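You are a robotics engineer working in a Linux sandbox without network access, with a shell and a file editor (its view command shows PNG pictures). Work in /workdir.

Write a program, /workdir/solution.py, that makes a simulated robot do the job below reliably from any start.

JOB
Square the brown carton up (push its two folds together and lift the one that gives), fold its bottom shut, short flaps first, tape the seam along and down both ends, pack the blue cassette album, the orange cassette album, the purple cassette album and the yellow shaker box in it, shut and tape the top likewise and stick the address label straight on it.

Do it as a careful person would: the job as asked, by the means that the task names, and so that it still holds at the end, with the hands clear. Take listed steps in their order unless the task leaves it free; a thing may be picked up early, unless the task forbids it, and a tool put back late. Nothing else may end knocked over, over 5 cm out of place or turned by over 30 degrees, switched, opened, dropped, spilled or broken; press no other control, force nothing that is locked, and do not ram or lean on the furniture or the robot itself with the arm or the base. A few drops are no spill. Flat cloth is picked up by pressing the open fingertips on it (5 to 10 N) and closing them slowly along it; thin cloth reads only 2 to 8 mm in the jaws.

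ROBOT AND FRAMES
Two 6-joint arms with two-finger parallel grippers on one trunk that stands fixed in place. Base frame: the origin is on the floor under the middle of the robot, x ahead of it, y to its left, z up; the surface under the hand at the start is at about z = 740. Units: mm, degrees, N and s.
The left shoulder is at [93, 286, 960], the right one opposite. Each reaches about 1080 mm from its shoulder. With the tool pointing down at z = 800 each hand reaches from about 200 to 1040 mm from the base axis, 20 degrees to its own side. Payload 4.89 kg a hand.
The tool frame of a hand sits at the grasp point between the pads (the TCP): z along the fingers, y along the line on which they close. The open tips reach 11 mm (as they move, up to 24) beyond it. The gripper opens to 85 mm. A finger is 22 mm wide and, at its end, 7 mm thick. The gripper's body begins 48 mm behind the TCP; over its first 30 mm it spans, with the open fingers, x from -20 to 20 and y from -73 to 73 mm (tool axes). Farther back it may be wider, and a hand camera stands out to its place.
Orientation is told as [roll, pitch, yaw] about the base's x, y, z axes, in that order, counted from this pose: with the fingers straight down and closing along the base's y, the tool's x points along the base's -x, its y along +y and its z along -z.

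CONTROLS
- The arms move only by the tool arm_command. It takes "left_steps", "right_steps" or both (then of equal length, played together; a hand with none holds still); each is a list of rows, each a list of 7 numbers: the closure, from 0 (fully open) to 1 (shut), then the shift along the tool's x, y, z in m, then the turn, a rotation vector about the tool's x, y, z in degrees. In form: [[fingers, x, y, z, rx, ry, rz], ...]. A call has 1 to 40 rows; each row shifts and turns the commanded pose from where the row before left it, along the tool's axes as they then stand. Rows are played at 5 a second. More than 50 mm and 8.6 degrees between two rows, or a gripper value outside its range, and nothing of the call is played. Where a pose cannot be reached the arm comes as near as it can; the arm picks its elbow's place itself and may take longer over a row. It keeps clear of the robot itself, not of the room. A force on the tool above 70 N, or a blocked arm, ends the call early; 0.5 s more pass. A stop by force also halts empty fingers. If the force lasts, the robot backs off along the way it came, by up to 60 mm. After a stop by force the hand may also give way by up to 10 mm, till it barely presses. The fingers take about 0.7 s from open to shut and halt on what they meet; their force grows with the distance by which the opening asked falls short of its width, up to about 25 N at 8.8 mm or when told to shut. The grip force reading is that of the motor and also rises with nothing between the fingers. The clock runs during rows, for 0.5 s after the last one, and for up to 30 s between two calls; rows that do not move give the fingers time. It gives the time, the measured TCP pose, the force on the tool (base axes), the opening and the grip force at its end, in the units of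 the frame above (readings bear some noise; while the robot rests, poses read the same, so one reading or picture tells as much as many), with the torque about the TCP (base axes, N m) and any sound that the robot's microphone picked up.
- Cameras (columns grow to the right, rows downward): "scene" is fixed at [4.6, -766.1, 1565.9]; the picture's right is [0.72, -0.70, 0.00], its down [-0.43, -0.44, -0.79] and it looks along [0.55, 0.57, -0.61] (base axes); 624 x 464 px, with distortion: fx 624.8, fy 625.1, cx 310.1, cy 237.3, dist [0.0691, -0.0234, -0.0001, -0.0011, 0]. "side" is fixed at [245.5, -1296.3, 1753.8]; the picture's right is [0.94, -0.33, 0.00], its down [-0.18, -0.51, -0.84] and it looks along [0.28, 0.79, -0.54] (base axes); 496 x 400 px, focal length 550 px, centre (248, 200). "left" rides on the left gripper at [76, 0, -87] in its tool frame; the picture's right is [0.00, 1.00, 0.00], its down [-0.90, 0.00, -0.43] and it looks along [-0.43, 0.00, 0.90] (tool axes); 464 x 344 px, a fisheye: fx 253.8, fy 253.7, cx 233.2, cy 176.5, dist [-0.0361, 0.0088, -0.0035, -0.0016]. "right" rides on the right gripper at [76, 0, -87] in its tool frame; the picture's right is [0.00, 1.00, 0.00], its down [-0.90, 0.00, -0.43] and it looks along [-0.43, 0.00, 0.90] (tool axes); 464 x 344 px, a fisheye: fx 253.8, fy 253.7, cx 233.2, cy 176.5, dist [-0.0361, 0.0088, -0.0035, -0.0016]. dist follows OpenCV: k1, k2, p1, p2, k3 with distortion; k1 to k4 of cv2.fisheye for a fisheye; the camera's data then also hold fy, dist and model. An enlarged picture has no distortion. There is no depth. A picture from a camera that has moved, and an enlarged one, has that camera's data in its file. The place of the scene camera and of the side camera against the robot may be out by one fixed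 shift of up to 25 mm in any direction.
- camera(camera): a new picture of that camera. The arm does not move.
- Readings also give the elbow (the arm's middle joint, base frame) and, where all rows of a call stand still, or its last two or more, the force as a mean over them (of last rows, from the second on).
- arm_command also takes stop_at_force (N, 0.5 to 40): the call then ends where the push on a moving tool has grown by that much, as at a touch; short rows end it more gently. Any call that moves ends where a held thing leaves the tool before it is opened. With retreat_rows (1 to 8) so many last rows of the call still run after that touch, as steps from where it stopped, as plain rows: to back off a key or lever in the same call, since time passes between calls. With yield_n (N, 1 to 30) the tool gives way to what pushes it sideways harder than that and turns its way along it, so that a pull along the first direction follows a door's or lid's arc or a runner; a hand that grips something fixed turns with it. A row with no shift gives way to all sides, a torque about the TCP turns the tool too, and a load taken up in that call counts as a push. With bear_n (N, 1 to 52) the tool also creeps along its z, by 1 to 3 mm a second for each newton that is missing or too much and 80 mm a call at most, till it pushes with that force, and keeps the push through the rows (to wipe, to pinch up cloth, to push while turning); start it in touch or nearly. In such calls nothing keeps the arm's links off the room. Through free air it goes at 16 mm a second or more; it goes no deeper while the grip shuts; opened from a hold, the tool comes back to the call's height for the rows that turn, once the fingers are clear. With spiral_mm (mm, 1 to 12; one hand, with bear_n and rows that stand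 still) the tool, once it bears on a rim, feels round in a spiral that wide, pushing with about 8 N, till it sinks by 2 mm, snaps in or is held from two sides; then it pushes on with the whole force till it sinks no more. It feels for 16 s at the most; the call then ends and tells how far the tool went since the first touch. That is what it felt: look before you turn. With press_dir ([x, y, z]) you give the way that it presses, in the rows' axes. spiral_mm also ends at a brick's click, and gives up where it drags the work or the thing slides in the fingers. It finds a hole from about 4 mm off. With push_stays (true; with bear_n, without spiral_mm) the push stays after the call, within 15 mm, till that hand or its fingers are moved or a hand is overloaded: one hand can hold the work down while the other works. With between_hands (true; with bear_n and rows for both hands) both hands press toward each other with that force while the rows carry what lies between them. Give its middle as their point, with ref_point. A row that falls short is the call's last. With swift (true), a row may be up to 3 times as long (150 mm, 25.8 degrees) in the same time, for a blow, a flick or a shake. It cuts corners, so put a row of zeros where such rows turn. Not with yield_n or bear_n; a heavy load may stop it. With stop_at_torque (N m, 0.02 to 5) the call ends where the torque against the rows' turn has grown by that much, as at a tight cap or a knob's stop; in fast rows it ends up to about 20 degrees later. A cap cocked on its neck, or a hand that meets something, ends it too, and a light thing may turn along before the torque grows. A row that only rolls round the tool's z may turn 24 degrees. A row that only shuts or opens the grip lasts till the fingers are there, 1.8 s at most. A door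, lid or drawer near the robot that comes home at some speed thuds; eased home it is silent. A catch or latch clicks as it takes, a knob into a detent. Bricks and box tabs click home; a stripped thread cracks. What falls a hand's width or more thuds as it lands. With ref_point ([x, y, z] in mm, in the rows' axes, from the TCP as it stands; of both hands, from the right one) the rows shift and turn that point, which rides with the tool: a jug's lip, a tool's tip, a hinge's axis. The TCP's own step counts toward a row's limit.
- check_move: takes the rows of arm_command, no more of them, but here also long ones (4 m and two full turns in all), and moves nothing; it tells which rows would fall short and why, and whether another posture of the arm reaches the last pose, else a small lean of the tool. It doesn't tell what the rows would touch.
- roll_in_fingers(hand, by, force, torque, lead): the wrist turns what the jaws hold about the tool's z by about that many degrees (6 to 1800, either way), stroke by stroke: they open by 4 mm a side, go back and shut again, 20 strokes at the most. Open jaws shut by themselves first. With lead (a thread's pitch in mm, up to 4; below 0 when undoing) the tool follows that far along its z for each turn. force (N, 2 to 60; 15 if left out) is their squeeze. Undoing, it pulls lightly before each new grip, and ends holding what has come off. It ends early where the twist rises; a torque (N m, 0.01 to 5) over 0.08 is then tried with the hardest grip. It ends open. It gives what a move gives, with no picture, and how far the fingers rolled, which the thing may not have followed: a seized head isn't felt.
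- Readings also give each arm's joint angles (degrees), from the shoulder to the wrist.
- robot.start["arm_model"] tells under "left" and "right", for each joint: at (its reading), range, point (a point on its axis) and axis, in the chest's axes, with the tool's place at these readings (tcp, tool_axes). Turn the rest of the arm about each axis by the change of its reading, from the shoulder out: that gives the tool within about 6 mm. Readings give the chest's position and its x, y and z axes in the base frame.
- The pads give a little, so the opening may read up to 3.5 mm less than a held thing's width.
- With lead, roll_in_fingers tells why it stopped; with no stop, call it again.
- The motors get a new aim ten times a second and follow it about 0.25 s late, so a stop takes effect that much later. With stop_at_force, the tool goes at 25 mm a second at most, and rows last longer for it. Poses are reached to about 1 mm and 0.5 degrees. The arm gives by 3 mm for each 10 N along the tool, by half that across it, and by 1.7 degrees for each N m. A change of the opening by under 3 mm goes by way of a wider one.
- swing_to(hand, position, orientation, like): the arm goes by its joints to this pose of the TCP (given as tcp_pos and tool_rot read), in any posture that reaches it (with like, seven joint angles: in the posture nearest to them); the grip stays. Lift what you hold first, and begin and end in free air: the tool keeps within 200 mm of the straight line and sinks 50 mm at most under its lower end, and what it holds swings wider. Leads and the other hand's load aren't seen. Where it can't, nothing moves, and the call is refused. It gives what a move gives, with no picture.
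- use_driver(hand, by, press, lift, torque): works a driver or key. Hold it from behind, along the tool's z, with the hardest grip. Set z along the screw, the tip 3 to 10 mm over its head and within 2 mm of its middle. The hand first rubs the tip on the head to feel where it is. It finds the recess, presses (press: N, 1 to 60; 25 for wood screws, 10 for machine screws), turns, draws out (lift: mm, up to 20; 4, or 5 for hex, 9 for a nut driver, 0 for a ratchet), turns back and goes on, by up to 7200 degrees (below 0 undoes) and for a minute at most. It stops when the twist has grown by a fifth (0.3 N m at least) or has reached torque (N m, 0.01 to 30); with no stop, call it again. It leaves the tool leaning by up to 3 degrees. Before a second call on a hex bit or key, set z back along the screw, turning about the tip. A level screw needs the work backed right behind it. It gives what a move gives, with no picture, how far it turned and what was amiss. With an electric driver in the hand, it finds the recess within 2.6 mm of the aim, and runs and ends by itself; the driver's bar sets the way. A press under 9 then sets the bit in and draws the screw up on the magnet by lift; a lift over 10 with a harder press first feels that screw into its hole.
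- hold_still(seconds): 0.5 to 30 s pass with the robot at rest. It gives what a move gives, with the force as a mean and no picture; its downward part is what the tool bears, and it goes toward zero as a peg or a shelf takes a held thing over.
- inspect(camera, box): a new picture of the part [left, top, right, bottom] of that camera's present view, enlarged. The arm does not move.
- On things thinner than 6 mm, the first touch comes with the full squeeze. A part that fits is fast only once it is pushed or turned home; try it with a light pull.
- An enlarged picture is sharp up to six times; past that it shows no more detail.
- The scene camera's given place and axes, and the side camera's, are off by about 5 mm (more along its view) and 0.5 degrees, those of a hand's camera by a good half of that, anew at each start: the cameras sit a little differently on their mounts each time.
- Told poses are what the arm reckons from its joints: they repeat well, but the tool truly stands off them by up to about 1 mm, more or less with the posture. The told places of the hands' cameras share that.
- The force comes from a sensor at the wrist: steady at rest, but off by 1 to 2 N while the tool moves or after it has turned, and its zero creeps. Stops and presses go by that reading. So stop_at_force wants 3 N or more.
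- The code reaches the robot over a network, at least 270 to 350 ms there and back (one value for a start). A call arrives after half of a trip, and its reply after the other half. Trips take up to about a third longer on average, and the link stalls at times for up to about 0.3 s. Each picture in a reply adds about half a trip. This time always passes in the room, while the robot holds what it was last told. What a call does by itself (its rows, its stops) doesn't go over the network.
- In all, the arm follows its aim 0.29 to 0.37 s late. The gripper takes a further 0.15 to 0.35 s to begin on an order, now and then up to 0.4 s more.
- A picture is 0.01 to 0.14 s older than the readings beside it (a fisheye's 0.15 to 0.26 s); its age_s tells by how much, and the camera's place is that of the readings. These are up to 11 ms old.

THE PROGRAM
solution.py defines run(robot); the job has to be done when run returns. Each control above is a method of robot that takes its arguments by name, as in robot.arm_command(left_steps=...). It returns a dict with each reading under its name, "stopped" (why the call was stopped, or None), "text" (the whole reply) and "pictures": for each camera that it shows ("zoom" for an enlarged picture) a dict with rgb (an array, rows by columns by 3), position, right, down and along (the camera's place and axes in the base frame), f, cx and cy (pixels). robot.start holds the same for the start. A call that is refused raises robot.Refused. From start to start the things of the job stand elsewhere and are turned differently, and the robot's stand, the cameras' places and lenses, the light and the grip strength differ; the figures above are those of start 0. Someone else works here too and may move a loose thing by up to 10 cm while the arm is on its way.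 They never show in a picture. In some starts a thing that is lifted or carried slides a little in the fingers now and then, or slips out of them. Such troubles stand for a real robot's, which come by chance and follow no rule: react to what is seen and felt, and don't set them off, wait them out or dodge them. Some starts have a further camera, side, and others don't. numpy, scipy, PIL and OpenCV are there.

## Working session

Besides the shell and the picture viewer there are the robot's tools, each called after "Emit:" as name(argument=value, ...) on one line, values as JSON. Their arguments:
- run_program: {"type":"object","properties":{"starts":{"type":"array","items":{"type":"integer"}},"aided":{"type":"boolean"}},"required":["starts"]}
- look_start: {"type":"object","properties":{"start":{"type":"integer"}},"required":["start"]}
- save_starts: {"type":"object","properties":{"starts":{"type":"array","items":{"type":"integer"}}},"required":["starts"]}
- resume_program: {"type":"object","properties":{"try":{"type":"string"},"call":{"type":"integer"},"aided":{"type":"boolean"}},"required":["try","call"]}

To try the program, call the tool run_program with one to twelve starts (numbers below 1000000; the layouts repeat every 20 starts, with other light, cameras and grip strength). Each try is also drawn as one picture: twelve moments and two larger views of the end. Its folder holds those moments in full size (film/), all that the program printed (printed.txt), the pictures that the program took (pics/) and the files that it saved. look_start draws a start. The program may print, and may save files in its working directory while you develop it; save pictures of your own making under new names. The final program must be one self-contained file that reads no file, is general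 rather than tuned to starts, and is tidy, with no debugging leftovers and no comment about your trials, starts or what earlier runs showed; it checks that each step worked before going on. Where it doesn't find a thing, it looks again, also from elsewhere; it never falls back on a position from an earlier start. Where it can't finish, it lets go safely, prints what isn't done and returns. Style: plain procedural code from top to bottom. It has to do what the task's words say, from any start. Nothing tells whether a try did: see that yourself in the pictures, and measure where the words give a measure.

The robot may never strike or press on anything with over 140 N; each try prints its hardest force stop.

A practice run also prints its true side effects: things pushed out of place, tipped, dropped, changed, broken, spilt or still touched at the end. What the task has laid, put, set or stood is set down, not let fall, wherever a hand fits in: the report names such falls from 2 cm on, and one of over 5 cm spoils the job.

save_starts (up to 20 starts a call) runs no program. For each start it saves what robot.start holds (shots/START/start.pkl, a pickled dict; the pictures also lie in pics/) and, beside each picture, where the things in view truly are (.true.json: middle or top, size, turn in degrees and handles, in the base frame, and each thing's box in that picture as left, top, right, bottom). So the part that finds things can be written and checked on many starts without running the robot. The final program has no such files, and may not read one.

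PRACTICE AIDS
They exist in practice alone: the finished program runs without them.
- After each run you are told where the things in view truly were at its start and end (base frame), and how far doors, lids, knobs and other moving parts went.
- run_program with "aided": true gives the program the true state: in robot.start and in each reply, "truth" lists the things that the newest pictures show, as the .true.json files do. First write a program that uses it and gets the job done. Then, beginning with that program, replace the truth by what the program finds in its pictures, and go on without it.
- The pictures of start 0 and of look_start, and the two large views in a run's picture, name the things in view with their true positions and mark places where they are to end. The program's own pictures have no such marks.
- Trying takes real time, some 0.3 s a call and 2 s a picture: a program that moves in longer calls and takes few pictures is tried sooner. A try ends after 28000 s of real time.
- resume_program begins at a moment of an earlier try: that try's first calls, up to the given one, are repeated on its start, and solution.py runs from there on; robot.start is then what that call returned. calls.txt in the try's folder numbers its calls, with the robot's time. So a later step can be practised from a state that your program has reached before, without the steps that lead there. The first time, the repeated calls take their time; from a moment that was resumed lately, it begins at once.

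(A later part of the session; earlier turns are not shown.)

Emit:
resume_program(try="056_start57", call=60, aided=true)

```text
start 57: the program ran to its end; ended at 360 s after 97 calls; force stops 0; side effects: none; picture: runs/057_start57/film.png
truly, at the start (base frame, mm): brown carton middle [520.0, 178.0, 742.0], turned -90.0 degrees; blue cassette album middle [608.0, 402.0, 780.0], turned 89.0 degrees; brown carton inside top [477.0, 178.0, 821.0], turned -90.0 degrees; orange cassette album middle [534.0, 402.0, 780.0], turned 91.0 degrees; purple cassette album middle [460.0, 401.0, 780.0], turned 93.0 degrees; yellow shaker box middle [686.0, 413.0, 778.0], turned 95.0 degrees; address label middle [474.0, -188.0, 819.0], turned -90.0 degrees; order tray middle [568.0, 402.0, 746.0], turned 91.0 degrees; brown carton left bottom flap middle [436.0, 216.0, 748.0], turned to 0.0 degrees (shut 90.0, open 0.0); brown carton back wall middle [520.0, 23.0, 751.0], turned to 178.0 degrees (shut 90.0, open 0.0); brown carton back top flap middle [607.0, 23.0, 751.0], turned to 0.0 degrees (shut 90.0, open 0.0); brown carton left wall middle [520.0, 216.0, 748.0], turned to 2.0 degrees (shut 90.0, open 0.0); brown carton back bottom flap middle [432.0, 23.0, 751.0], turned to 0.0 degrees (shut 90.0, open 0.0); brown carton front bottom flap middle [432.0, 178.0, 742.0], turned to 0.0 degrees (shut 90.0, open 0.0); brown carton left top flap middle [603.0, 216.0, 748.0], turned to 0.0 degrees (shut 90.0, open 0.0); label feeder middle [500.0, -188.0, 781.0], turned -90.0 degrees
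truly, at the end (base frame, mm): blue cassette album middle [608.0, 402.0, 780.0], turned 89.0 degrees; brown carton inside top [566.0, 155.0, 821.0], turned -88.0 degrees; orange cassette album middle [534.0, 402.0, 780.0], turned 91.0 degrees; purple cassette album middle [460.0, 401.0, 780.0], turned 93.0 degrees; yellow shaker box middle [686.0, 413.0, 778.0], turned 95.0 degrees; address label middle [475.0, -188.0, 819.0], turned -90.0 degrees; brown carton left wall middle [607.0, 196.0, 762.0], turned to 11.9 degrees (shut 90.0, open 0.0); brown carton right wall middle [614.0, -35.0, 758.0], turned to 11.9 degrees (shut 90.0, open 0.0); label feeder middle [501.0, -188.0, 781.0], turned -90.0 degrees; brown carton left bottom flap middle [523.0, 193.0, 761.0], turned to 0.3 degrees (shut 90.0, open 0.0); brown carton back wall middle [613.0, 5.0, 778.0], turned to 168.1 degrees (shut 90.0, open 0.0); brown carton right bottom flap middle [531.0, -37.0, 758.0], turned to -0.0 degrees (shut 90.0, open 0.0); brown carton left top flap middle [690.0, 199.0, 762.0], turned to 0.0 degrees (shut 90.0, open 0.0); brown carton back bottom flap middle [526.0, 2.0, 777.0], turned to 0.4 degrees (shut 90.0, open 0.0); brown carton right top flap middle [698.0, -32.0, 759.0], turned to 1.2 degrees (shut 90.0, open 0.0); order tray middle [568.0, 402.0, 746.0], turned 91.0 degrees
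truly, parts that move: brown carton left bottom flap turns from 90 (shut) to 0 (open) degrees: 0 at the start, -1.1 to 1.5 on the way, 0.3 at the end; brown carton back wall turns from 90 (shut) to 0 (open) degrees: 178 at the start, 89.4 to 178 on the way, 168.1 at the end; brown carton back top flap turns from 90 (shut) to 0 (open) degrees: 0 at the start, -1.3 to 0.1 on the way, -1.2 at the end; brown carton left wall turns from 90 (shut) to 0 (open) degrees: 2 at the start, 2 to 90.6 on the way, 11.9 at the end; brown carton back bottom flap turns from 90 (shut) to 0 (open) degrees: 0 at the start, -1.5 to 2.2 on the way, 0.4 at the end; brown carton front bottom flap turns from 90 (shut) to 0 (open) degrees: 0 at the start, 0 to 1.5 on the way, 0.1 at the end; brown carton left top flap turns from 90 (shut) to 0 (open) degrees: 0 at the start, 0 to 0 on the way, 0 at the end; brown carton right top flap turns from 90 (shut) to 0 (open) degrees: 0 at the start, 0 to 1.2 on the way, 1.2 at the end
FAIL after call 157 RuntimeError('the carton would not open') ['<module>:15', 'stand_up:760', 'square_up:712']
calls 157 clock 360.1
```

```bash
cd /workdir; cat dev/src/1_base.py dev/src/2_vision.py
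```

```text
"""Builds, packs, tapes and labels a carton with two arms.

Units are mm, degrees and N, in the base frame. A hand's waypoint is (position, axes) or
(position, axes, closure), where None keeps the present value. The place of a thing is
(point, direction). For the carton, t runs along its seam toward the left arm and
w = Z x t runs across it toward the right arm.
"""
import re
from contextlib import suppress

import cv2
import numpy as np
from scipy.optimize import least_squares
from scipy.spatial.transform import Rotation

X, Y, Z = np.eye(3)
SIDE = {"left": 1, "right": -1}
DOWN = np.diag([-1.0, 1.0, -1.0])  # tool axes with the fingers straight down
BENCH = 740.0
CLEAR = BENCH + 320  # the fingers pass over everything at this height
SHOULDER = {hand: np.array([60.0, 420 * side, 960]) for hand, side in SIDE.items()}
REACH = 880  # of the wrist from the shoulder, with the elbow still bent
STATE = {}  # the robot, its last readings, what each hand was told and holds, and the camera corrections


class Slipped(RuntimeError):
    """What a hand should hold is not in its fingers."""


class Missing(RuntimeError):
    """A thing is not seen from any side."""


# ---------------------------------------------------------------- geometry

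def vec(*values):
    return np.array(values, float)


def unit(v):
    return v / np.linalg.norm(v, axis=-1, keepdims=True)


def sin(degrees):
    return np.sin(np.radians(degrees))


def cos(degrees):
    return np.cos(np.radians(degrees))


def rot(axis, degrees):
    return Rotation.from_rotvec(unit(axis) * np.radians(degrees)).as_matrix()


def heading(yaw):
    return vec(cos(yaw), sin(yaw), 0)


def yaw_of(direction):
    return np.degrees(np.arctan2(direction[1], direction[0]))


def wrap(angle, period=360):
    return (angle + period / 2) % period - period / 2


def across(direction):
    return np.cross(Z, direction)


def at_height(point, z):
    return vec(point[0], point[1], z)


def frame(z, x=None, y=None):
    """Tool axes with the fingers along z and x (or y) as near as can be to the one given."""
    z = unit(z)
    y = unit(np.cross(z, x) if y is None else y - z * (y @ z))
    return np.column_stack([np.cross(y, z), y, z])


def lean(toward, degrees):
    """Tool axes with the fingers down, and wrist and camera leaning toward a direction."""
    return frame(-Z * cos(degrees) - unit(toward) * sin(degrees), x=toward)


def shifted(waypoint, by):
    return (waypoint[0] + by,) + waypoint[1:]


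def closure(gap):
    return max(0, 1 - gap / 85)


def require(condition, trouble):
    if not condition:
        raise RuntimeError(trouble)


# ---------------------------------------------------------------- moving the arms

def call(control, **arguments):
    reply = getattr(STATE["robot"], control)(**arguments)
    if control != "camera":
        STATE["readings"] = reply
    STATE["heard"] += " ".join(re.findall(r"heard: (.*)", reply["text"])) + " "
    return reply


def pose(hand):
    readings = STATE["readings"]
    turn = Rotation.from_euler("xyz", readings[hand + "_tool_rot"], degrees=True)
    return vec(*readings[hand + "_tcp_pos"]), turn.as_matrix() @ DOWN


def force(hand):
    return vec(*STATE["readings"][hand + "_force"])


def opening(hand):
    return STATE["readings"][hand + "_opening"]


def aim(hand):
    """The pose that the hand was last told to take."""
    return STATE["aim"][hand]


def take_bearings(*hands):
    """Rows are relative, so small errors add up. Hands at rest in free air count on from their readings."""
    STATE["aim"].update({hand: pose(hand) for hand in hands})


def plan_rows(ways, mm, deg):
    """Cuts the hands' waypoints into equally many steps of at most mm and deg."""
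    steps = {hand: [aim(hand) + (STATE["grip"][hand],)] for hand in ways}
    for k in range(max(map(len, ways.values()))):
        legs, count = {}, 1
        for hand, way in ways.items():
            p, R, grip = steps[hand][-1]
            goal = way[min(k, len(way) - 1)]
            shift = np.zeros(3) if goal[0] is None else goal[0] - p
            turn = np.zeros(3) if goal[1] is None else Rotation.from_matrix(R.T @ goal[1]).as_rotvec()
            legs[hand] = p, R, shift, turn, goal[2] if len(goal) > 2 else grip
            length = max(np.linalg.norm(shift) / mm, np.degrees(np.linalg.norm(turn)) / deg)
            count = max(count, int(np.ceil(length - 1e-6)))
        for hand, (p, R, shift, turn, grip) in legs.items():
            for share in np.arange(1, count + 1) / count:
                steps[hand].append((p + shift * share, R @ Rotation.from_rotvec(turn * share).as_matrix(), grip))
    return steps


def row(a, b):
    shift = a[1].T @ (b[0] - a[0]) / 1000
    turn = np.degrees(Rotation.from_matrix(a[1].T @ b[1]).as_rotvec())
    return [float(v) for v in (b[2], *shift, *turn)]


def move(left=None, right=None, mm=30, deg=7, **options):
    """Moves the hands together through their waypoints. Tells whether stop_at_force ended it."""
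    ways = {hand: [way] if isinstance(way, tuple) else way
            for hand, way in (("left", left), ("right", right)) if way is not None}
    steps = plan_rows(ways, mm, deg)
    total = len(next(iter(steps.values()))) - 1
    for first in range(0, total, 40):
        last = min(first + 40, total)
        rows = {hand + "_steps": [row(s[i], s[i + 1]) for i in range(first, last)] for hand, s in steps.items()}
        reply = call("arm_command", **rows, **options)
        for hand, s in steps.items():
            STATE["aim"][hand] = pose(hand) if reply["stopped"] else s[last][:2]
            STATE["grip"][hand] = s[last][2]
        for hand, least in STATE["holding"].items():
            if opening(hand) < least:
                del STATE["holding"][hand]
                raise Slipped(f"the {hand} hand lost what it held")
        parted = re.search(r"row (\d+) .*the held thing left", reply["stopped"] or "")
        if parted:
            # Fingers that only touched something have come off it: go on with the rest.
            rest = min(total, first + int(parted[1]) + 1)
            return move(**{hand: s[rest:] for hand, s in steps.items()}, mm=48, deg=8.5, **options)
        if reply["stopped"]:
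            require("as was asked" in reply["stopped"], reply["stopped"])
            return True
        if "out of reach" in reply["text"] or any(np.linalg.norm(pose(hand)[0] - aim(hand)[0]) > 25 for hand in steps):
            take_bearings(*steps)
            raise RuntimeError("an arm fell short of its aim")
    return False


def wrist(hand, p, R):
    """Where the wrist is, from the shoulder."""
    return p - 242 * R[:, 2] - SHOULDER[hand]


def tilt_and_yaw(hand, p, R):
    """Splits tool axes into a tilt and a yaw. Also tells how much farther the wrist could then turn."""
    axis = np.cross(-Z, R[:, 2])
    size = np.linalg.norm(axis)
    tilt = axis / max(size, 1e-9) * np.arctan2(size, -R[2, 2])
    reach = wrist(hand, p, R)[:2]
    middle = yaw_of(reach) + SIDE[hand] * np.degrees(np.arcsin(min(1, 127 / np.linalg.norm(reach))))
    turn = wrap(yaw_of(Rotation.from_rotvec(-tilt).as_matrix() @ R @ DOWN @ X) - middle)
    return tilt, middle + turn, 172 - abs(turn)


def travel(mm=45, deg=8.4, **ways):
    """Moves through free air. The wrist turns the way that it can, and corners are not cut."""
    routes = {}
    for hand, way in ways.items():
        p, R = aim(hand)
        routes[hand] = []
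        for goal in [way] if isinstance(way, tuple) else way:
            p2, R2 = p if goal[0] is None else goal[0], R if goal[1] is None else goal[1]
            (tilt, yaw, _), (tilt2, yaw2, _) = tilt_and_yaw(hand, p, R), tilt_and_yaw(hand, p2, R2)
            for share in (1 / 3, 2 / 3, 1, 1):
                tilted = Rotation.from_rotvec(tilt + (tilt2 - tilt) * share).as_matrix()
                axes = tilted @ rot(Z, yaw + (yaw2 - yaw) * share) @ DOWN
                routes[hand].append((p + (p2 - p) * share, axes) + goal[2:])
            p, R = p2, R2
    move(**routes, mm=mm, deg=deg)
    take_bearings(*ways)


def over(hand, goal, height):
    """The way to a waypoint that crosses at a given height or above."""
    start = aim(hand)[0]
    return [(at_height(start, max(start[2], height)), None),
            (at_height(goal[0], max(goal[0][2], height)),) + goal[1:], goal]


def aside(hand):
    """The way to where a hand waits, clear of the work and of the other arm."""
    return over(hand, (vec(520, 400 * SIDE[hand], CLEAR + 30), DOWN, 0), CLEAR)


def both(pairs):
    """Turns a list of {hand: waypoint} into {hand: list of waypoints}."""
    return {hand: [pair[hand] for pair in pairs] for hand in SIDE}


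def grip(**closures):
    move(**{hand: (None, None, value) for hand, value in closures.items()})


def take(width, *hands, squeeze=None):
    """Shuts the hands, or only to a squeeze (mm) short of a width. Tells whether each then holds that width."""
    squeeze = squeeze or width
    grip(**dict.fromkeys(hands, closure(width - squeeze)))
    held = all(-min(3.5, 0.6 * squeeze) < opening(hand) - width < min(3.5, width / 2) for hand in hands)
    if held:
        STATE["holding"].update(dict.fromkeys(hands, width - 0.7 * squeeze))
    return held


def let_go(gap, *hands):
    for hand in hands:
        STATE["holding"].pop(hand, None)
    grip(**dict.fromkeys(hands, closure(gap)))


def clear_hands():
    """Sets down whatever the hands still hold, opens them and takes them away from the work."""
    take_bearings(*SIDE)
    holding = list(STATE["holding"])
    STATE["holding"].clear()
    if holding:
        move(**{hand: (at_height(aim(hand)[0], BENCH + 20), None) for hand in holding}, mm=10, stop_at_force=8)
    for hand in SIDE:
        let_go(opening(hand) + 30, hand)
    travel(**{hand: aside(hand) for hand in SIDE})


def press(newtons, **zeros):
    """Lowers hands that are in touch, or nearly, till each bears that much more than its zero."""
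    for _ in range(8):
        lacking = {hand: newtons - (force(hand) - zero)[2] for hand, zero in zeros.items()}
        if max(lacking.values()) < 0.2 * newtons:
            return
        move(**{hand: shifted(aim(hand), -Z * np.clip(lack / 4, 0, 2.5)) for hand, lack in lacking.items()})
    raise RuntimeError("the fingers found nothing to press on")


# ---------------------------------------------------------------- seeing with the hand cameras

CAMERA_PLACE = vec(76, 0, -87)
CAMERA_AXES = np.column_stack([Y, vec(-cos(25.5), 0, -sin(25.5)), vec(-sin(25.5), 0, cos(25.5))])
# hue, tolerance of the hue, least saturation
COLOURS = {"brown": (32, 14, 0.25), "red": (3, 15, 0.3), "orange": (24, 10, 0.55),
           "yellow": (50, 11, 0.45), "blue": (218, 17, 0.38), "purple": (277, 28, 0.2)}


def viewpoint(hand, target, distance, yaw=0, slant=(0, 0)):
    """The waypoint from which a hand's camera sees a target, clear of the open fingers."""
    outward = unit(at_height(target - SHOULDER[hand], 0))
    for extra in np.arange(0, 1.2, 0.05):
        sight = unit(vec(slant[0], slant[1], -1) + outward * extra)
        right = heading(yaw + 90)
        right = unit(right - sight * (right @ sight))
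        along = rot(right, -12) @ sight
        R = np.column_stack([right, np.cross(along, right), along]) @ CAMERA_AXES.T
        p = target - sight * distance - R @ CAMERA_PLACE
        if np.linalg.norm(wrist(hand, p, R)) < REACH:
            break
    return p, R, 0


def picture(hand):
    pic = dict(call("camera", camera=hand)["pictures"][hand], hand=hand)
    pic["axes"] = np.column_stack([pic["right"], pic["down"], pic["along"]])
    pic["smooth"] = cv2.GaussianBlur(np.float32(pic["rgb"]) / 255, (0, 0), 0.8)
    return pic


def look(**ways):
    """Goes to the viewpoints, lets the arms settle and takes a picture with each of these hands."""
    travel(**ways)
    call("hold_still", seconds=0.5)
    take_bearings(*ways)
    return [picture(hand) for hand in ways]


def camera_pose(pic, mount=None):
    """Place and axes of a picture's camera, corrected for how it sits on its mount."""
    mount = STATE["mount"][pic["hand"]] if mount is None else mount
    turn = Rotation.from_rotvec(np.radians(mount[3:])).as_matrix()
    return pic["position"] + pic["axes"] @ mount[:3], pic["axes"] @ turn


def sample(pic, image, points):
    """An image's values at a grid of points, and which of these are in view beside the fingers."""
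    place, axes = camera_pose(pic)
    x, y, z = np.moveaxis((points - place) @ axes, -1, 0)
    radius = np.hypot(x, y) + 1e-9
    angle = np.minimum(np.arctan2(radius, z), 1.3)
    scale = angle * np.polyval([*pic["dist"][::-1], 1], angle ** 2) / radius
    x, y = x * scale, y * scale
    u, v = np.float32(pic["cx"] + pic["f"] * x), np.float32(pic["cy"] + pic["fy"] * y)
    seen = (u > 2) & (u < image.shape[1] - 3) & (v > 2) & (angle < 1) & (y < np.where(abs(x) < 0.26, 0.5, 0.13))
    return cv2.remap(image, u, v, cv2.INTER_LINEAR), seen


def level_grid(middle, half, step):
    """A level square of points, with rows along x and columns along y."""
    ticks = np.arange(-(half // step), half // step + 1) * step
    return middle + ticks[:, None, None] * X + ticks[None, :, None] * Y


def features(pic, height):
    """Sight lines (camera axes) and descriptors of the details in a picture, as seen from above."""
    place, axes = camera_pose(pic)
    grid = level_grid(place + axes[:, 2] * (height - place[2]) / axes[2, 2], 330, 0.8)
    image, _ = sample(pic, cv2.cvtColor(np.uint8(pic["rgb"]), cv2.COLOR_RGB2GRAY), grid)
    keys, descriptors = cv2.SIFT_create(contrastThreshold=0.02).detectAndCompute(image, None)
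    require(len(keys) > 10, "a picture shows nothing")
    pixels = np.array([(key.pt[1] - 0.25, key.pt[0] - 0.25, 0) for key in keys])
    return unit((grid[0, 0] + pixels * 0.8 - place) @ axes), descriptors


def calibrate(pics):
    """Finds how both cameras sit on their mounts: sight lines to the same detail have to meet."""
    found = [features(pic, BENCH + 70) for pic in pics]
    matches = []
    for i in range(len(pics)):
        for j in range(i):
            for best, second in cv2.BFMatcher().knnMatch(found[i][1], found[j][1], k=2):
                if best.distance < 0.75 * second.distance:
                    matches.append((i, j, found[i][0][best.queryIdx], found[j][0][best.trainIdx]))
    first, second, lines1, lines2 = map(np.array, zip(*matches))

    def misses(mounts):
        poses = [camera_pose(pic, mounts[:6] if pic["hand"] == "left" else mounts[6:]) for pic in pics]
        places, axes = map(np.array, zip(*poses))
        u, v = np.einsum("nij,nj->ni", axes[first], lines1), np.einsum("nij,nj->ni", axes[second], lines2)
        normal, base = np.cross(u, v), places[second] - places[first]
        size = np.linalg.norm(normal, axis=1) + 1e-9
        far1, far2 = ((np.cross(base, line) * normal).sum(1) / size ** 2 for line in (v, u))
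        pixels = (base * normal).sum(1) / size / (np.hypot(far1, far2) + 1e-9) * pics[0]["f"]
        height = places[first, 2] + u[:, 2] * far1
        return pixels, (np.minimum(far1, far2) > 150) & (height > BENCH - 40) & (height < BENCH + 310)

    mounts, spread = np.zeros(12), np.tile([2.5, 2.5, 6, 0.25, 0.25, 0.25], 2)
    pixels, usable = misses(mounts)
    usable &= abs(pixels) < 8
    for scale in (2, 0.5):
        mounts = least_squares(lambda m: np.r_[misses(m)[0][usable], 0.4 * m / spread],
                               mounts, loss="cauchy", f_scale=scale).x
    STATE["mount"] = {"left": mounts[:6], "right": mounts[6:]}


def likeness(pic, colour):
    """How well each pixel matches a colour, from 0 to 1."""
    if colour == "white":
        return pic["smooth"].min(2)
    hue, saturation, value = cv2.split(cv2.cvtColor(pic["smooth"], cv2.COLOR_RGB2HSV))
    middle, tolerance, least = COLOURS[colour]
    match = np.clip((tolerance - abs(wrap(hue - middle))) / 4, 0, 1) * np.clip((saturation - least) / 0.1, 0, 1)
    return np.float32(match * (np.clip(value / 0.1 - 0.5, 0, 1) if colour == "brown" else value))


def rectangle(length, width, middle=(0, 0, 0), sides=(X, Y, -X, -Y)):
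    """An outline: rows of a point and its outward normal, in the thing's own axes."""
    half = vec(length, width, 0) / 2
    rows = []
    for normal in sides:
        count = int(np.clip(abs(half @ across(normal)) / 2, 12, 30))
        rows += [np.r_[middle + half * (normal + across(normal) * s), normal] for s in np.linspace(-0.88, 0.88, count)]
    return np.array(rows)


def circle(radius, middle):
    return np.array([np.r_[middle + heading(yaw) * radius, heading(yaw)] for yaw in range(0, 360, 8)])


def search(pics, colour, outline, around, reach, yaws):
    """The rough place at which an outline best encloses a colour, and a score from 0 to 1."""
    step = 3
    radius = int(np.linalg.norm(outline[:, :2], axis=1).max() / step) + 5
    grid = level_grid(around, reach + radius * step, step)
    views = [sample(pic, likeness(pic, colour), grid) for pic in pics]
    like = sum(value * seen for value, seen in views) / np.maximum(sum(seen * 1 for _, seen in views), 1)
    like = cv2.GaussianBlur(np.float32(like), (0, 0), 0.8)
    outside = np.linalg.norm(grid - around, axis=2) > reach
    best = (-np.inf, around, X)
    for yaw in yaws:
        kernel = np.zeros((2 * radius + 1, 2 * radius + 1), np.float32)
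        for offset in (-9, -5, 5, 9):
            points = (outline[:, :3] + offset * outline[:, 3:]) @ rot(Z, yaw).T
            cells = np.int32(np.round(points[:, :2] / step)) + radius
            np.add.at(kernel, tuple(cells.T), -np.sign(offset) / (2 * len(outline)))
        score = cv2.filter2D(like, -1, kernel, borderType=cv2.BORDER_CONSTANT) - outside
        cell = np.unravel_index(score.argmax(), score.shape)
        if score[cell] > best[0]:
            best = (score[cell], grid[cell], heading(yaw))
    return best[1:], best[0]


def fit(pics, outline, place):
    """Draws an outline onto the edges near it. Gives the place and the share that lies on an edge."""
    point, yaw = place[0], yaw_of(place[1])
    points, normals = outline[:, :3], outline[:, 3:]
    effect = np.tile(np.column_stack([normals[:, :2], np.cross(points, normals)[:, 2]]), (len(pics), 1))
    for span in (7, 5, 4, 4):
        offsets = np.arange(-span, span + 0.1, 0.25)
        grid = point + (points[:, None] + offsets[:, None] * normals[:, None]) @ rot(Z, yaw).T
        views = [sample(pic, cv2.cvtColor(pic["smooth"], cv2.COLOR_RGB2Lab), grid) for pic in pics]
        colours = cv2.GaussianBlur(np.vstack([value for value, _ in views]), (13, 1), 2.5)
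        seen = np.vstack([seen for _, seen in views]).all(1)
        strength = np.linalg.norm(np.gradient(colours, 0.25, axis=1), axis=2)
        edge, clear = offsets[strength.argmax(1)], seen & (strength.max(1) > 1)
        change = np.zeros(3)
        for scale in (span, span / 2, span / 4, span / 4):
            weight = clear / (1 + ((edge - effect @ change) / scale) ** 2)
            change = np.linalg.solve(effect.T * weight @ effect + np.diag([0.1, 0.1, 100]), effect.T * weight @ edge)
        point, yaw = point + rot(Z, yaw) @ vec(*change[:2], 0), yaw + np.degrees(change[2])
    on_edge = clear & (abs(edge - effect @ change) < 2.5)
    return (point, heading(yaw)), on_edge.sum() / max(seen.sum(), 0.7 * len(outline))


def within(points, place, length, width):
    """Which points lie in a level rectangle."""
    offset = points - place[0]
    return (abs(offset @ place[1]) < length / 2) & (abs(offset @ across(place[1])) < width / 2)


def bare_bench(pics, grid, ring):
    """Which points of a grid have the colour that prevails in a ring of it, in enough pictures."""
    votes, views = 0, 0
    for pic in pics:
        rgb, seen = sample(pic, np.log(pic["smooth"] + 0.03), grid)
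        if (seen & ring).sum() < 0.2 * ring.sum():
            continue
        tint = cv2.GaussianBlur(rgb @ vec(-0.7, -0.3, 1), (0, 0), 1)
        bench = seen & ring & (tint > np.percentile(tint[seen & ring], 60))
        tint -= np.median(tint[bench])
        light = rgb[..., 1] - np.median(rgb[bench, 1])
        votes = votes + (seen & (tint > -0.13) & (tint < 0.25) & (light > -0.8))
        views = views + seen
    return cv2.medianBlur(np.uint8(votes > 0.3 * views), 5) > 0
```

```bash
cd /workdir; cat dev/src/3_things.py dev/src/4_square.py dev/src/5_flaps.py
```

```text
# ---------------------------------------------------------------- finding the things

LENGTH, WIDTH, WALL, FLAP, CARD = 230.0, 154.0, 96.0, 79.0, 3.6  # the carton, inside
FOLD = (LENGTH + WIDTH) / 2  # from the middle of the flat carton to each fold
TOP = rectangle(LENGTH + 2 * CARD, WIDTH + 2 * CARD)
TRAY = BENCH + 4
HUB = vec(129, 27.5, 25)  # middle of the roll's upper face; the gun's axes start in its handle, x to the head
HUB_RADIUS = 37.0
ALBUM, FALLEN = (112, 38, 72), " on its side"
ITEMS = {"blue album": ALBUM, "orange album": ALBUM, "purple album": ALBUM, "yellow shaker": (52, 52, 68)}
ITEMS.update({name + FALLEN: (length, height, width) for name, (length, width, height) in ITEMS.items()})
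# colour, outline, its height, the angle after which it repeats
THINGS = {
    "flat carton": ("brown", np.vstack([rectangle(380, 254), rectangle(387, WALL, sides=(X, -X))]), BENCH + 8, 180),
    "opened carton": ("brown", rectangle(LENGTH, WALL + 2 * FLAP), BENCH + 142, 180),
    "open bottom": ("brown", TOP, BENCH + 254, 180),
    "shut bottom": ("brown", TOP, BENCH + 176, 180),
    "open top": ("brown", TOP, BENCH + 177, 180),
    "shut top": ("brown", TOP, BENCH + 100, 180),
    "label": ("white", rectangle(114, 76, sides=(Y, -X, -Y)), TRAY + 75, 360),
    "stuck label": ("white", rectangle(114, 76), BENCH + 100, 180),
    "tape gun": ("red", np.vstack([rectangle(130, 23, (6, 0, -10)), circle(HUB_RADIUS, HUB - 17 * Z)]), TRAY + 46, 360),
    **{name: (name.split()[0], rectangle(length, width), TRAY + height, 90 if length == width else 180)
       for name, (length, width, height) in ITEMS.items()},
}


def apart(a, b):
    return np.linalg.norm((a[0] - b[0])[:2])


def locate(pics, name, guess, reach=200, turn=180):
    """The place of a thing within reach and turn of a guess, or None if the pictures don't show it."""
    colour, outline, height, period = THINGS[name]
    turn = min(turn, period / 2)
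    yaws = yaw_of(guess[1]) + np.arange(-turn, turn + 1, 3)
    place, score = search(pics, colour, outline, at_height(guess[0], height), reach, yaws)
    offsets = (0, -10, 10, -20, 20) if FALLEN in name else (0,)  # the dark band on an album's face misleads the search
    place, share = max((fit(pics, outline, shifted(place, across(place[1]) * by)) for by in offsets), key=lambda fitted: fitted[1])
    if colour == "brown":
        return place if score + share > 1.05 else None
    return place if score > 0.12 and share > (0.81 if name in ITEMS and len(pics) == 1 else 0.72) else None


def find(hand, name, guess, distance, yaw=0, turn=180, height=CLEAR):
    """Looks for a thing, from higher up and from other sides if need be, till it is seen from close by."""
    others = [(0, (0.3, 0)), (170, (0, 0)), (0, (0, 0.3)), (120, (0.2, 0.4)), (280, (0.2, 0))]
    farther, slant = 0, (0, 0)
    for _ in range(10):
        sight = slant[0], slant[1] * SIDE[hand]  # always from the inner side, which keeps the arm over the bench
        view = viewpoint(hand, at_height(guess[0], THINGS[name][2]), distance + farther, yaw, sight)
        place = locate(look(**{hand: over(hand, view, height)}), name, guess, 200 + farther, turn)
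        if place and not farther and apart(place, guess) < 35:
            return place
        if place:
            guess, farther, slant = place, 0, (0, 0)
        elif others:
            farther, slant = others.pop(0)
        else:
            break
    raise Missing(f"the {name} was not found")


def is_still_there(hand, name, place, before):
    """A last look from where the hand hovers, unless the thing was found at the same place before."""
    if before and apart(place, before) < 3:
        return True
    seen, share = fit([picture(hand)], THINGS[name][1], place)
    return share > (0.9 if "album" in name else 0.8) and apart(seen, place) < 4


def find_carton(hand, name, guess):
    """Finds the standing carton from above, with its length across the picture."""
    distance = 230 if name == "open bottom" else 270
    return find(hand, name, guess, distance, yaw_of(guess[1]) - 90 * SIDE[hand], height=THINGS[name][2] + 70)


def survey():
    """Looks over the bench from several sides. Gives the things' places and a map of the bare bench."""
    pics = look(**{hand: viewpoint(hand, vec(570, 260 * side, BENCH), 520) for hand, side in SIDE.items()})
    (middle, _), _ = search(pics, *THINGS["flat carton"][:2], vec(600, 0, BENCH + 8), 300, range(-135, -44, 5))
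    for yaw, ahead, inward in ((75, 0, 0), (20, 0, 0.5), (-20, 0.5, 0), (-70, 0.1, -0.1)):
        pics += look(**{hand: viewpoint(hand, middle + vec(50, 290 * side, 20), 350, yaw * side, (ahead, -inward * side))
                        for hand, side in SIDE.items()})
    calibrate(pics)
    guesses = {name: (middle + vec(50, 380, 0), X) for name in PACKING}
    guesses.update({"flat carton": (middle, -Y), "label": (middle + vec(-60, -300, 0), X),
                    "tape gun": (middle + vec(-70, -440, 0), X)})
    places = {name: locate(pics, name, guess, 330, 60 if name == "label" else 180) or guess
              for name, guess in guesses.items()}
    return places, map_bench(pics, places)


def map_bench(pics, places):
    """A grid over the bench, the room around each of its points, and the x of the bench's near edge."""
    carton = places["flat carton"]
    grid = level_grid(carton[0], 450, 2)
    covered = within(grid, carton, 396, 280)
    free = bare_bench(pics, grid, within(grid, carton, 500, 340) & ~within(grid, carton, 410, 280)) | covered
    free = cv2.morphologyEx(np.uint8(free), cv2.MORPH_CLOSE, np.ones((5, 5), np.uint8))
    free[within(grid, places["label"], 150, 130) | within(grid, places["blue album"], 150, 50)] = 0
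    free = cv2.morphologyEx(free, cv2.MORPH_OPEN, np.ones((15, 15), np.uint8))
    edge = np.argmax(free[:, covered.any(0)].mean(1) > 0.8)
    free[:edge + 6] = 1
    inside, outside = (cv2.distanceTransform(area, cv2.DIST_L2, 5) for area in (free, 1 - free))
    return grid, 2 * (inside - outside) - (2.0 * free - 1), grid[edge, 0, 0]


def room(bench, points):
    """The least distance from each row of points to anything that stands on the bench."""
    grid, distances, _ = bench
    cells = np.clip(np.int32(np.round((points - grid[0, 0])[..., :2] / 2)), 0, len(grid) - 1)
    return distances[cells[..., 0], cells[..., 1]].min(-1)


# ---------------------------------------------------------------- squaring the carton up

SPRUNG = 62  # the angle to which the opened carton springs back


def roomy_place(carton, label, bench):
    """The nearest place for the flat carton at which the fingers fit in beside both folds."""
    middles = level_grid(carton[0], 102, 3).reshape(-1, 1, 3)
    card = np.vstack([rectangle(382, 290, sides=(X, -X)), rectangle(386, 280, sides=(Y, -Y))])[:, :3]
    fingers = rectangle(2 * FOLD + 44, 86, (4, 0, 0), (X, -X))[:, :3]
    feeder = label[0] + rectangle(52, 120)[:, :3] @ rot(Z, yaw_of(label[1])).T
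    yaw, ahead = yaw_of(carton[1]), middles[:, 0, 0]
    best = (-np.inf, carton)
    for turn in range(-24, 25, 2):
        axes = rot(Z, yaw + turn)
        for_card = np.minimum(room(bench, middles + card @ axes.T),
                              room(bench, (middles + carton[0]) / 2 + card @ rot(Z, yaw + turn / 2).T) + 3)
        to_feeder = abs((feeder - middles) @ axes - X * (FOLD + 12))[..., :2] - vec(20, 62)
        for_hands = np.minimum(room(bench, middles + fingers @ axes.T), to_feeder.max(2).min(1))
        effort = 0.03 * np.linalg.norm(middles[:, 0] - carton[0], axis=1) + 0.04 * abs(turn)
        awkward = 0.04 * np.maximum(0, 510 - ahead) + max(0, abs(yaw + turn + 93) - 18) + 100 * (ahead < bench[2] + 85)
        for hand, offset in (("left", -68), ("right", 166)):  # the wrists, when the tube is taken by its flaps
            from_shoulder = middles[:, 0] + axes @ vec(offset, -310, 0) - SHOULDER[hand]
            awkward += 0.3 * np.maximum(0, 300 - np.linalg.norm(from_shoulder[:, :2], axis=1))
        score = np.minimum(for_hands, 9) + 2 * np.minimum(for_card, 2) - effort - 1.5 * (effort > 0) - awkward
        if score.max() > best[0]:
            best = (score.max(), (middles[score.argmax(), 0], axes[:, 0]))
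    return best[1]


def find_flat(guess):
    """Looks down on both folds of the flat carton."""
    views = {hand: over(hand, viewpoint(hand, guess[0] - guess[1] * 170 * side, 290), BENCH + 150)
             for hand, side in SIDE.items()}
    place = locate(look(**views), "flat carton", guess)
    if place:
        return place
    travel(right=aside("right"))
    return find("left", "flat carton", guess, 380)


def slide_flat(carton, goal):
    """Slides the flat carton over the bench under the fingertips of both hands."""
    def hands(place, heights):
        return {hand: (at_height(place[0] - place[1] * 120 * side, heights[hand]), lean(-place[1] * side, 0), 0)
                for hand, side in SIDE.items()}

    travel(**{hand: over(hand, way, BENCH + 150) for hand, way in hands(carton, dict.fromkeys(SIDE, BENCH + 45)).items()})
    move(**hands(carton, dict.fromkeys(SIDE, BENCH + 33)), mm=4)
    zeros = {hand: force(hand) for hand in SIDE}
    move(**hands(carton, dict.fromkeys(SIDE, BENCH + 20)), mm=5)
    press(10, **zeros)
    move(**hands(goal, {hand: aim(hand)[0][2] for hand in SIDE}), mm=6, deg=2)
    move(**hands(goal, dict.fromkeys(SIDE, BENCH + 60)), mm=20)


def fold_hands(carton, angle, squeeze):
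    """The fingers at both folds when the carton has opened by an angle.

    The right fold rises first. Past 45 degrees the left one rises too, so that the carton
    stands on one edge as a diamond and can be opened beyond square.
    """
    middle, e = at_height(carton[0], BENCH), carton[1]
    short = np.interp(angle, [0, 45, 90, 140], [0, 45, 55, 78])
    long = angle - short
    middle = middle + e * 30 * min(angle - 2, 45) / 45
    half = FOLD - squeeze / 2 + CARD * sin(short)
    left = middle - e * (half - LENGTH * (1 - cos(long))) + Z * (4.5 + LENGTH * sin(long))
    right = middle + e * (half - WIDTH * (1 - cos(short))) + Z * (3.1 + WIDTH * sin(short))
    tilt_left, tilt_right = rot(across(e), -np.clip(short - 55, 0, 30)), rot(across(e), np.clip(long - 52, 0, 30))
    return {"left": (left + tilt_left @ (18 * Z - 11 * e), tilt_left @ lean(-e, 0), closure(50)),
            "right": (right + tilt_right @ (14 * Z + 11 * e), tilt_right @ lean(e, 0), closure(50))}


def open_carton(carton):
    """Pushes the folds together and lifts the one that gives. False if the folds were not felt."""
    e = carton[1]
    # The left fingers come down aslant, which takes less room beside a tray's rim.
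    beside, aslant = fold_hands(carton, 2, -8), lean(-e, -35)
    corner = at_height(carton[0], BENCH + 4) - e * (FOLD + 7)
    beside["left"] = (corner - aslant @ vec(-11, 0, 21.5), aslant, closure(50))
    travel(**{hand: over(hand, shifted(way, Z * 25), BENCH + 150) for hand, way in beside.items()})
    blocked = move(**beside, mm=4, stop_at_force=8)
    zero = force("right") - force("left")
    if not blocked:
        carton = shifted(carton, e * 4)
        move(left=[shifted(beside["left"], e * 8), fold_hands(carton, 2, 0)["left"]], mm=3, deg=5)
        move(**fold_hands(carton, 2, 20), mm=3)
    if blocked or (force("right") - force("left") - zero) @ e < 30:
        move(**{hand: [(at_height(way[0], aim(hand)[0][2] + rise), None) for rise in (1, 130)]
                for hand, way in (beside if blocked else fold_hands(carton, 2, 0)).items()})
        return False
    stages = [(4, 20), (7, 18), (10, 15), (15, 12), (20, 9), (30, 7), (40, 5), (45, 5)]
    stages += [(angle, 3) for angle in (*range(50, 136, 5), 135, 135, 135, *range(130, 64, -5))]
    move(**both([fold_hands(carton, *stage) for stage in stages]), mm=10)
    move(**{hand: shifted(aim(hand), -e * 35 * side) for hand, side in SIDE.items()}, mm=5)
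    return True


def square_up(carton, label, bench):
    """Opens the flat carton into a tube that lies on its side. Gives the place of its upper wall."""
    slides = 0
    for _ in range(8):
        carton = find_flat(carton)
        goal = roomy_place(carton, label, bench)
        if slides < 2 and apart(goal, carton) + 130 * np.linalg.norm(goal[1] - carton[1]) > 4:
            slide_flat(carton, goal)
            carton, slides = goal, slides + 1
            continue
        slides = 0
        if open_carton(carton):
            view = viewpoint("left", at_height(carton[0], BENCH + WIDTH), 290, yaw_of(carton[1]) + 90)
            pics = look(left=over("left", view, CLEAR), right=aside("right"))
            if not locate(pics, "flat carton", carton, 80, 20):
                return locate(pics[:1], "opened carton", carton, 80, 20) or find("left", "opened carton", carton, 290, turn=40)
    raise RuntimeError("the carton would not open")


def work_place(bench):
    """Where the carton is to stand: aslant between the arms, as far from the other things as can be."""
    x = np.clip(bench[2] + 200, 550, 630)
    spots = np.array([[vec(x, y, BENCH)] for y in np.arange(0, 71 + (x - 550) / 4, 10)])
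    sides = np.array([vec(ahead, 150 * side, 0) for ahead in range(-100, 81, 20) for side in (-1, 1)])
    score = np.minimum(room(bench, spots + sides), 80) - 0.1 * abs(spots[:, 0, 1] - 40)
    return spots[score.argmax(), 0], heading(152)


def pinch_flaps():
    if not take(CARD, *SIDE):
        raise Slipped("the short flaps are not in the fingers")


def release_flaps():
    let_go(34, *SIDE)
    move(**{hand: shifted(aim(hand), Z * 80) for hand in SIDE})


def raise_tube(opened, spot):
    """Takes the tube by its short bottom flaps, stands it bottom up and sets its creases square."""
    e = opened[1]
    tilt = np.interp(spot[0], [510, 600], [28, 50])

    def hands(middle, turn, angle, grip_at=()):
        wall = -Y * cos(angle) + Z * sin(angle)
        R = frame(X * sin(tilt) - wall * cos(tilt), x=-X)
        return {hand: (middle + turn @ (Y * side * (LENGTH + CARD) / 2 - wall * 5 - X * 115), turn @ R) + grip_at
                for hand, side in SIDE.items()}

    middle = at_height(opened[0], BENCH + 73) - e * WIDTH / 2 * cos(SPRUNG)
    at_flaps = hands(middle, rot(Z, yaw_of(e) + 90), 76, (0.4,))
    travel(**{hand: over(hand, shifted(way, -way[1][:, 2] * 78), BENCH + 230) for hand, way in at_flaps.items()})
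    move(**at_flaps, mm=20)
    pinch_flaps()
    lifted, upright = at_height(spot, BENCH + 175), rot(Y, 90)
    move(**hands(at_height(middle, BENCH + 135), rot(Z, yaw_of(e) + 90), 76), mm=15)
    move(**both([hands(lifted, rot(Y, pitch), 90) for pitch in range(0, 91, 10)]), mm=25, deg=6)
    move(**both([hands(lifted, upright, angle) for angle in (120, 140, 155, 155, 155, 140, 120, 90)]), deg=6)
    move(**hands(at_height(spot, BENCH + 128), upright, 90), mm=10)
    release_flaps()


def stand_up(places, bench, spot):
    """Squares the carton up and stands it on end. If it falls, goes on from how it then lies."""
    opened = square_up(places["flat carton"], places["label"], bench)
    for _ in range(3):
        with suppress(Slipped):
            raise_tube(opened, spot)
            return spot, Y
        clear_hands()
        with suppress(Missing):
            opened = find("left", "opened carton", opened, 290, turn=60)
            continue
        with suppress(Missing):
            return find_carton("left", "open bottom", (spot, Y))
        opened = square_up(opened, places["label"], bench)
    raise RuntimeError("the carton could not be stood up")


def carry_by_flaps(carton, goal, rim):
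    """Lifts the standing, open carton by its short flaps and sets it down at another place."""
    def hands(share, height, closed):
        middle = at_height(carton[0] + (goal[0] - carton[0]) * share, rim + height)
        t = rot(Z, wrap(yaw_of(goal[1]) - yaw_of(carton[1])) * share) @ carton[1]
        return {hand: (middle + t * side * (LENGTH + CARD) / 2, frame(-Z, y=t), closed) for hand, side in SIDE.items()}

    travel(**{hand: over(hand, way, rim + 65) for hand, way in hands(0, 45, 0.5).items()})
    move(**hands(0, -9, 0.5), mm=15)
    pinch_flaps()
    move(**both([hands(share, 16, 1) for share in np.linspace(0, 1, 9)]), mm=20)
    move(**hands(1, -9, 1), mm=8)
    release_flaps()


# ---------------------------------------------------------------- folding the flaps

# The part of the fingers that touches: its middle and its corners, in the tool's axes.
SHUT_TIPS = (vec(0, 0, 24.5), [vec(x, y * half, z) for x in (-11, 11) for y in (-1, 1) for half, z in ((6.5, 0), (13, -6))])
OPEN_TIPS = (vec(0, 0, 11), [vec(x, y, 0) for x in (-11, 11) for y in (-3.25, 3.25)])


def on_flap(hinge, out, R, tips):
    """Makes waypoints that put the tips on the outside of a flap, at a fold angle and a radius."""
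    def waypoint(angle, radius, lift=0):
        along, normal = Z * cos(angle) - out * sin(angle), Z * sin(angle) + out * cos(angle)
        stand_off = CARD / 2 + lift - min(normal @ R @ corner for corner in tips[1])
        return hinge + along * radius + normal * stand_off - R @ tips[0], R, int(tips is SHUT_TIPS)
    return waypoint


def hold_down(waypoint, newtons):
    """Presses the left fingers onto a surface that they just touch at the waypoint."""
    move(left=[shifted(waypoint, Z * 12)] * 2, mm=8)
    zero = force("left")
    move(left=shifted(waypoint, -Z * newtons / 4), mm=5)
    press(newtons, left=zero)


def hold_seam(carton):
    """Lifts the left hand and brings it down astride the seam, a finger on each long flap."""
    middle, t = carton
    w = across(t)
    astride = on_flap(middle + t * 72 - Z * CARD / 2, t, lean(t, 25), OPEN_TIPS)
    travel(left=[shifted(aim("left"), Z * 75 - w * 25), shifted(astride(90, 0, 75), t * 20 - w * 40), astride(90, 0, 60)])
    move(left=astride(90, 0, 52), mm=3)
    zero = force("left")
    move(left=astride(90, 0, -7), mm=12)
    press(14, left=zero)


def fold_flaps(carton):
    """Folds the short flaps in, then the long ones, and leaves the left hand holding these down."""
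    middle, t = carton[0] - Z * FLAP, carton[1]
    w = across(t)

    # The open right hand folds its short flap with one finger and ends with a finger on each.
    R = lean(w, 15)
    one_tip = (OPEN_TIPS[0] - Y * 45.75 * np.sign(R[:, 1] @ t), OPEN_TIPS[1])
    far = on_flap(middle - t * 116.8 - Z * 4 + w * 22, -t, R, one_tip)
    near = on_flap(middle + t * 116.8 - Z * 4 + w * 26, t, lean(t, 40), SHUT_TIPS)
    above = carton[0][2] + 70
    travel(right=over("right", far(0, 100, 20), above), left=over("left", near(0, 100, 20), above))
    move(right=[far(0, 60, 18)] + [far(*at) for at in ((0, 60), (20, 59), (40, 58), (55, 58), (60, 62), (62, 64),
                                                       (75, 70), (85, 73), (92, 74.3))],
         left=[near(0, 55, 18)] + [near(*at) for at in ((0, 55), (20, 54), (40, 52), (55, 50), (75, 47), (95, 44))], mm=12)

    first = on_flap(middle - w * 78.8, -w, lean(-w, 32), OPEN_TIPS)
    start = aim("left")[0]
    travel(left=[(start + Z * 60 + t * 50, None), (start + Z * 120 + t * 70 - w * 110, lean(t - w, 30)),
                 first(0, 108, 25), first(0, 68, 15)])
    sweep = [(0, 68), (15, 65), (30, 62), (45, 59), (60, 57), (75, 54), (90, 52), (90, 52, -5)]
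    move(left=[first(*at) for at in sweep], mm=12)

    second = on_flap(middle + w * 78.8 - t * 40, w, lean(w, 25), OPEN_TIPS)
    travel(right=[shifted(aim("right"), -R[:, 2] * 115), second(0, 108, 20), second(0, 68, 15)])
    move(right=[second(*at) for at in sweep], mm=12)
    hold_seam((middle + Z * CARD / 2, t))
    move(right=shifted(aim("right"), -aim("right")[1][:, 2] * 120))


def bring_to(spot, name, guess):
    """Finds the open carton and, if it stands off the work place, carries it there."""
    for _ in range(4):
        travel(right=aside("right"))
        carton = find_carton("left", name, guess)
        if apart(carton, spot) < 20 and carton[1] @ spot[1] > cos(5):
            return carton
        try:
            carry_by_flaps(carton, spot, THINGS[name][2])
        except Slipped:
            clear_hands()
        guess = spot
    raise RuntimeError("the carton does not stay at the work place")


def shut(end, spot, guess):
    """Shuts the carton's bottom or top, whichever is up. Gives the place of the shut face."""
    carton = bring_to(spot, "open " + end, guess)
    fold_flaps(carton)
    return find_carton("right", "shut " + end, carton)
```

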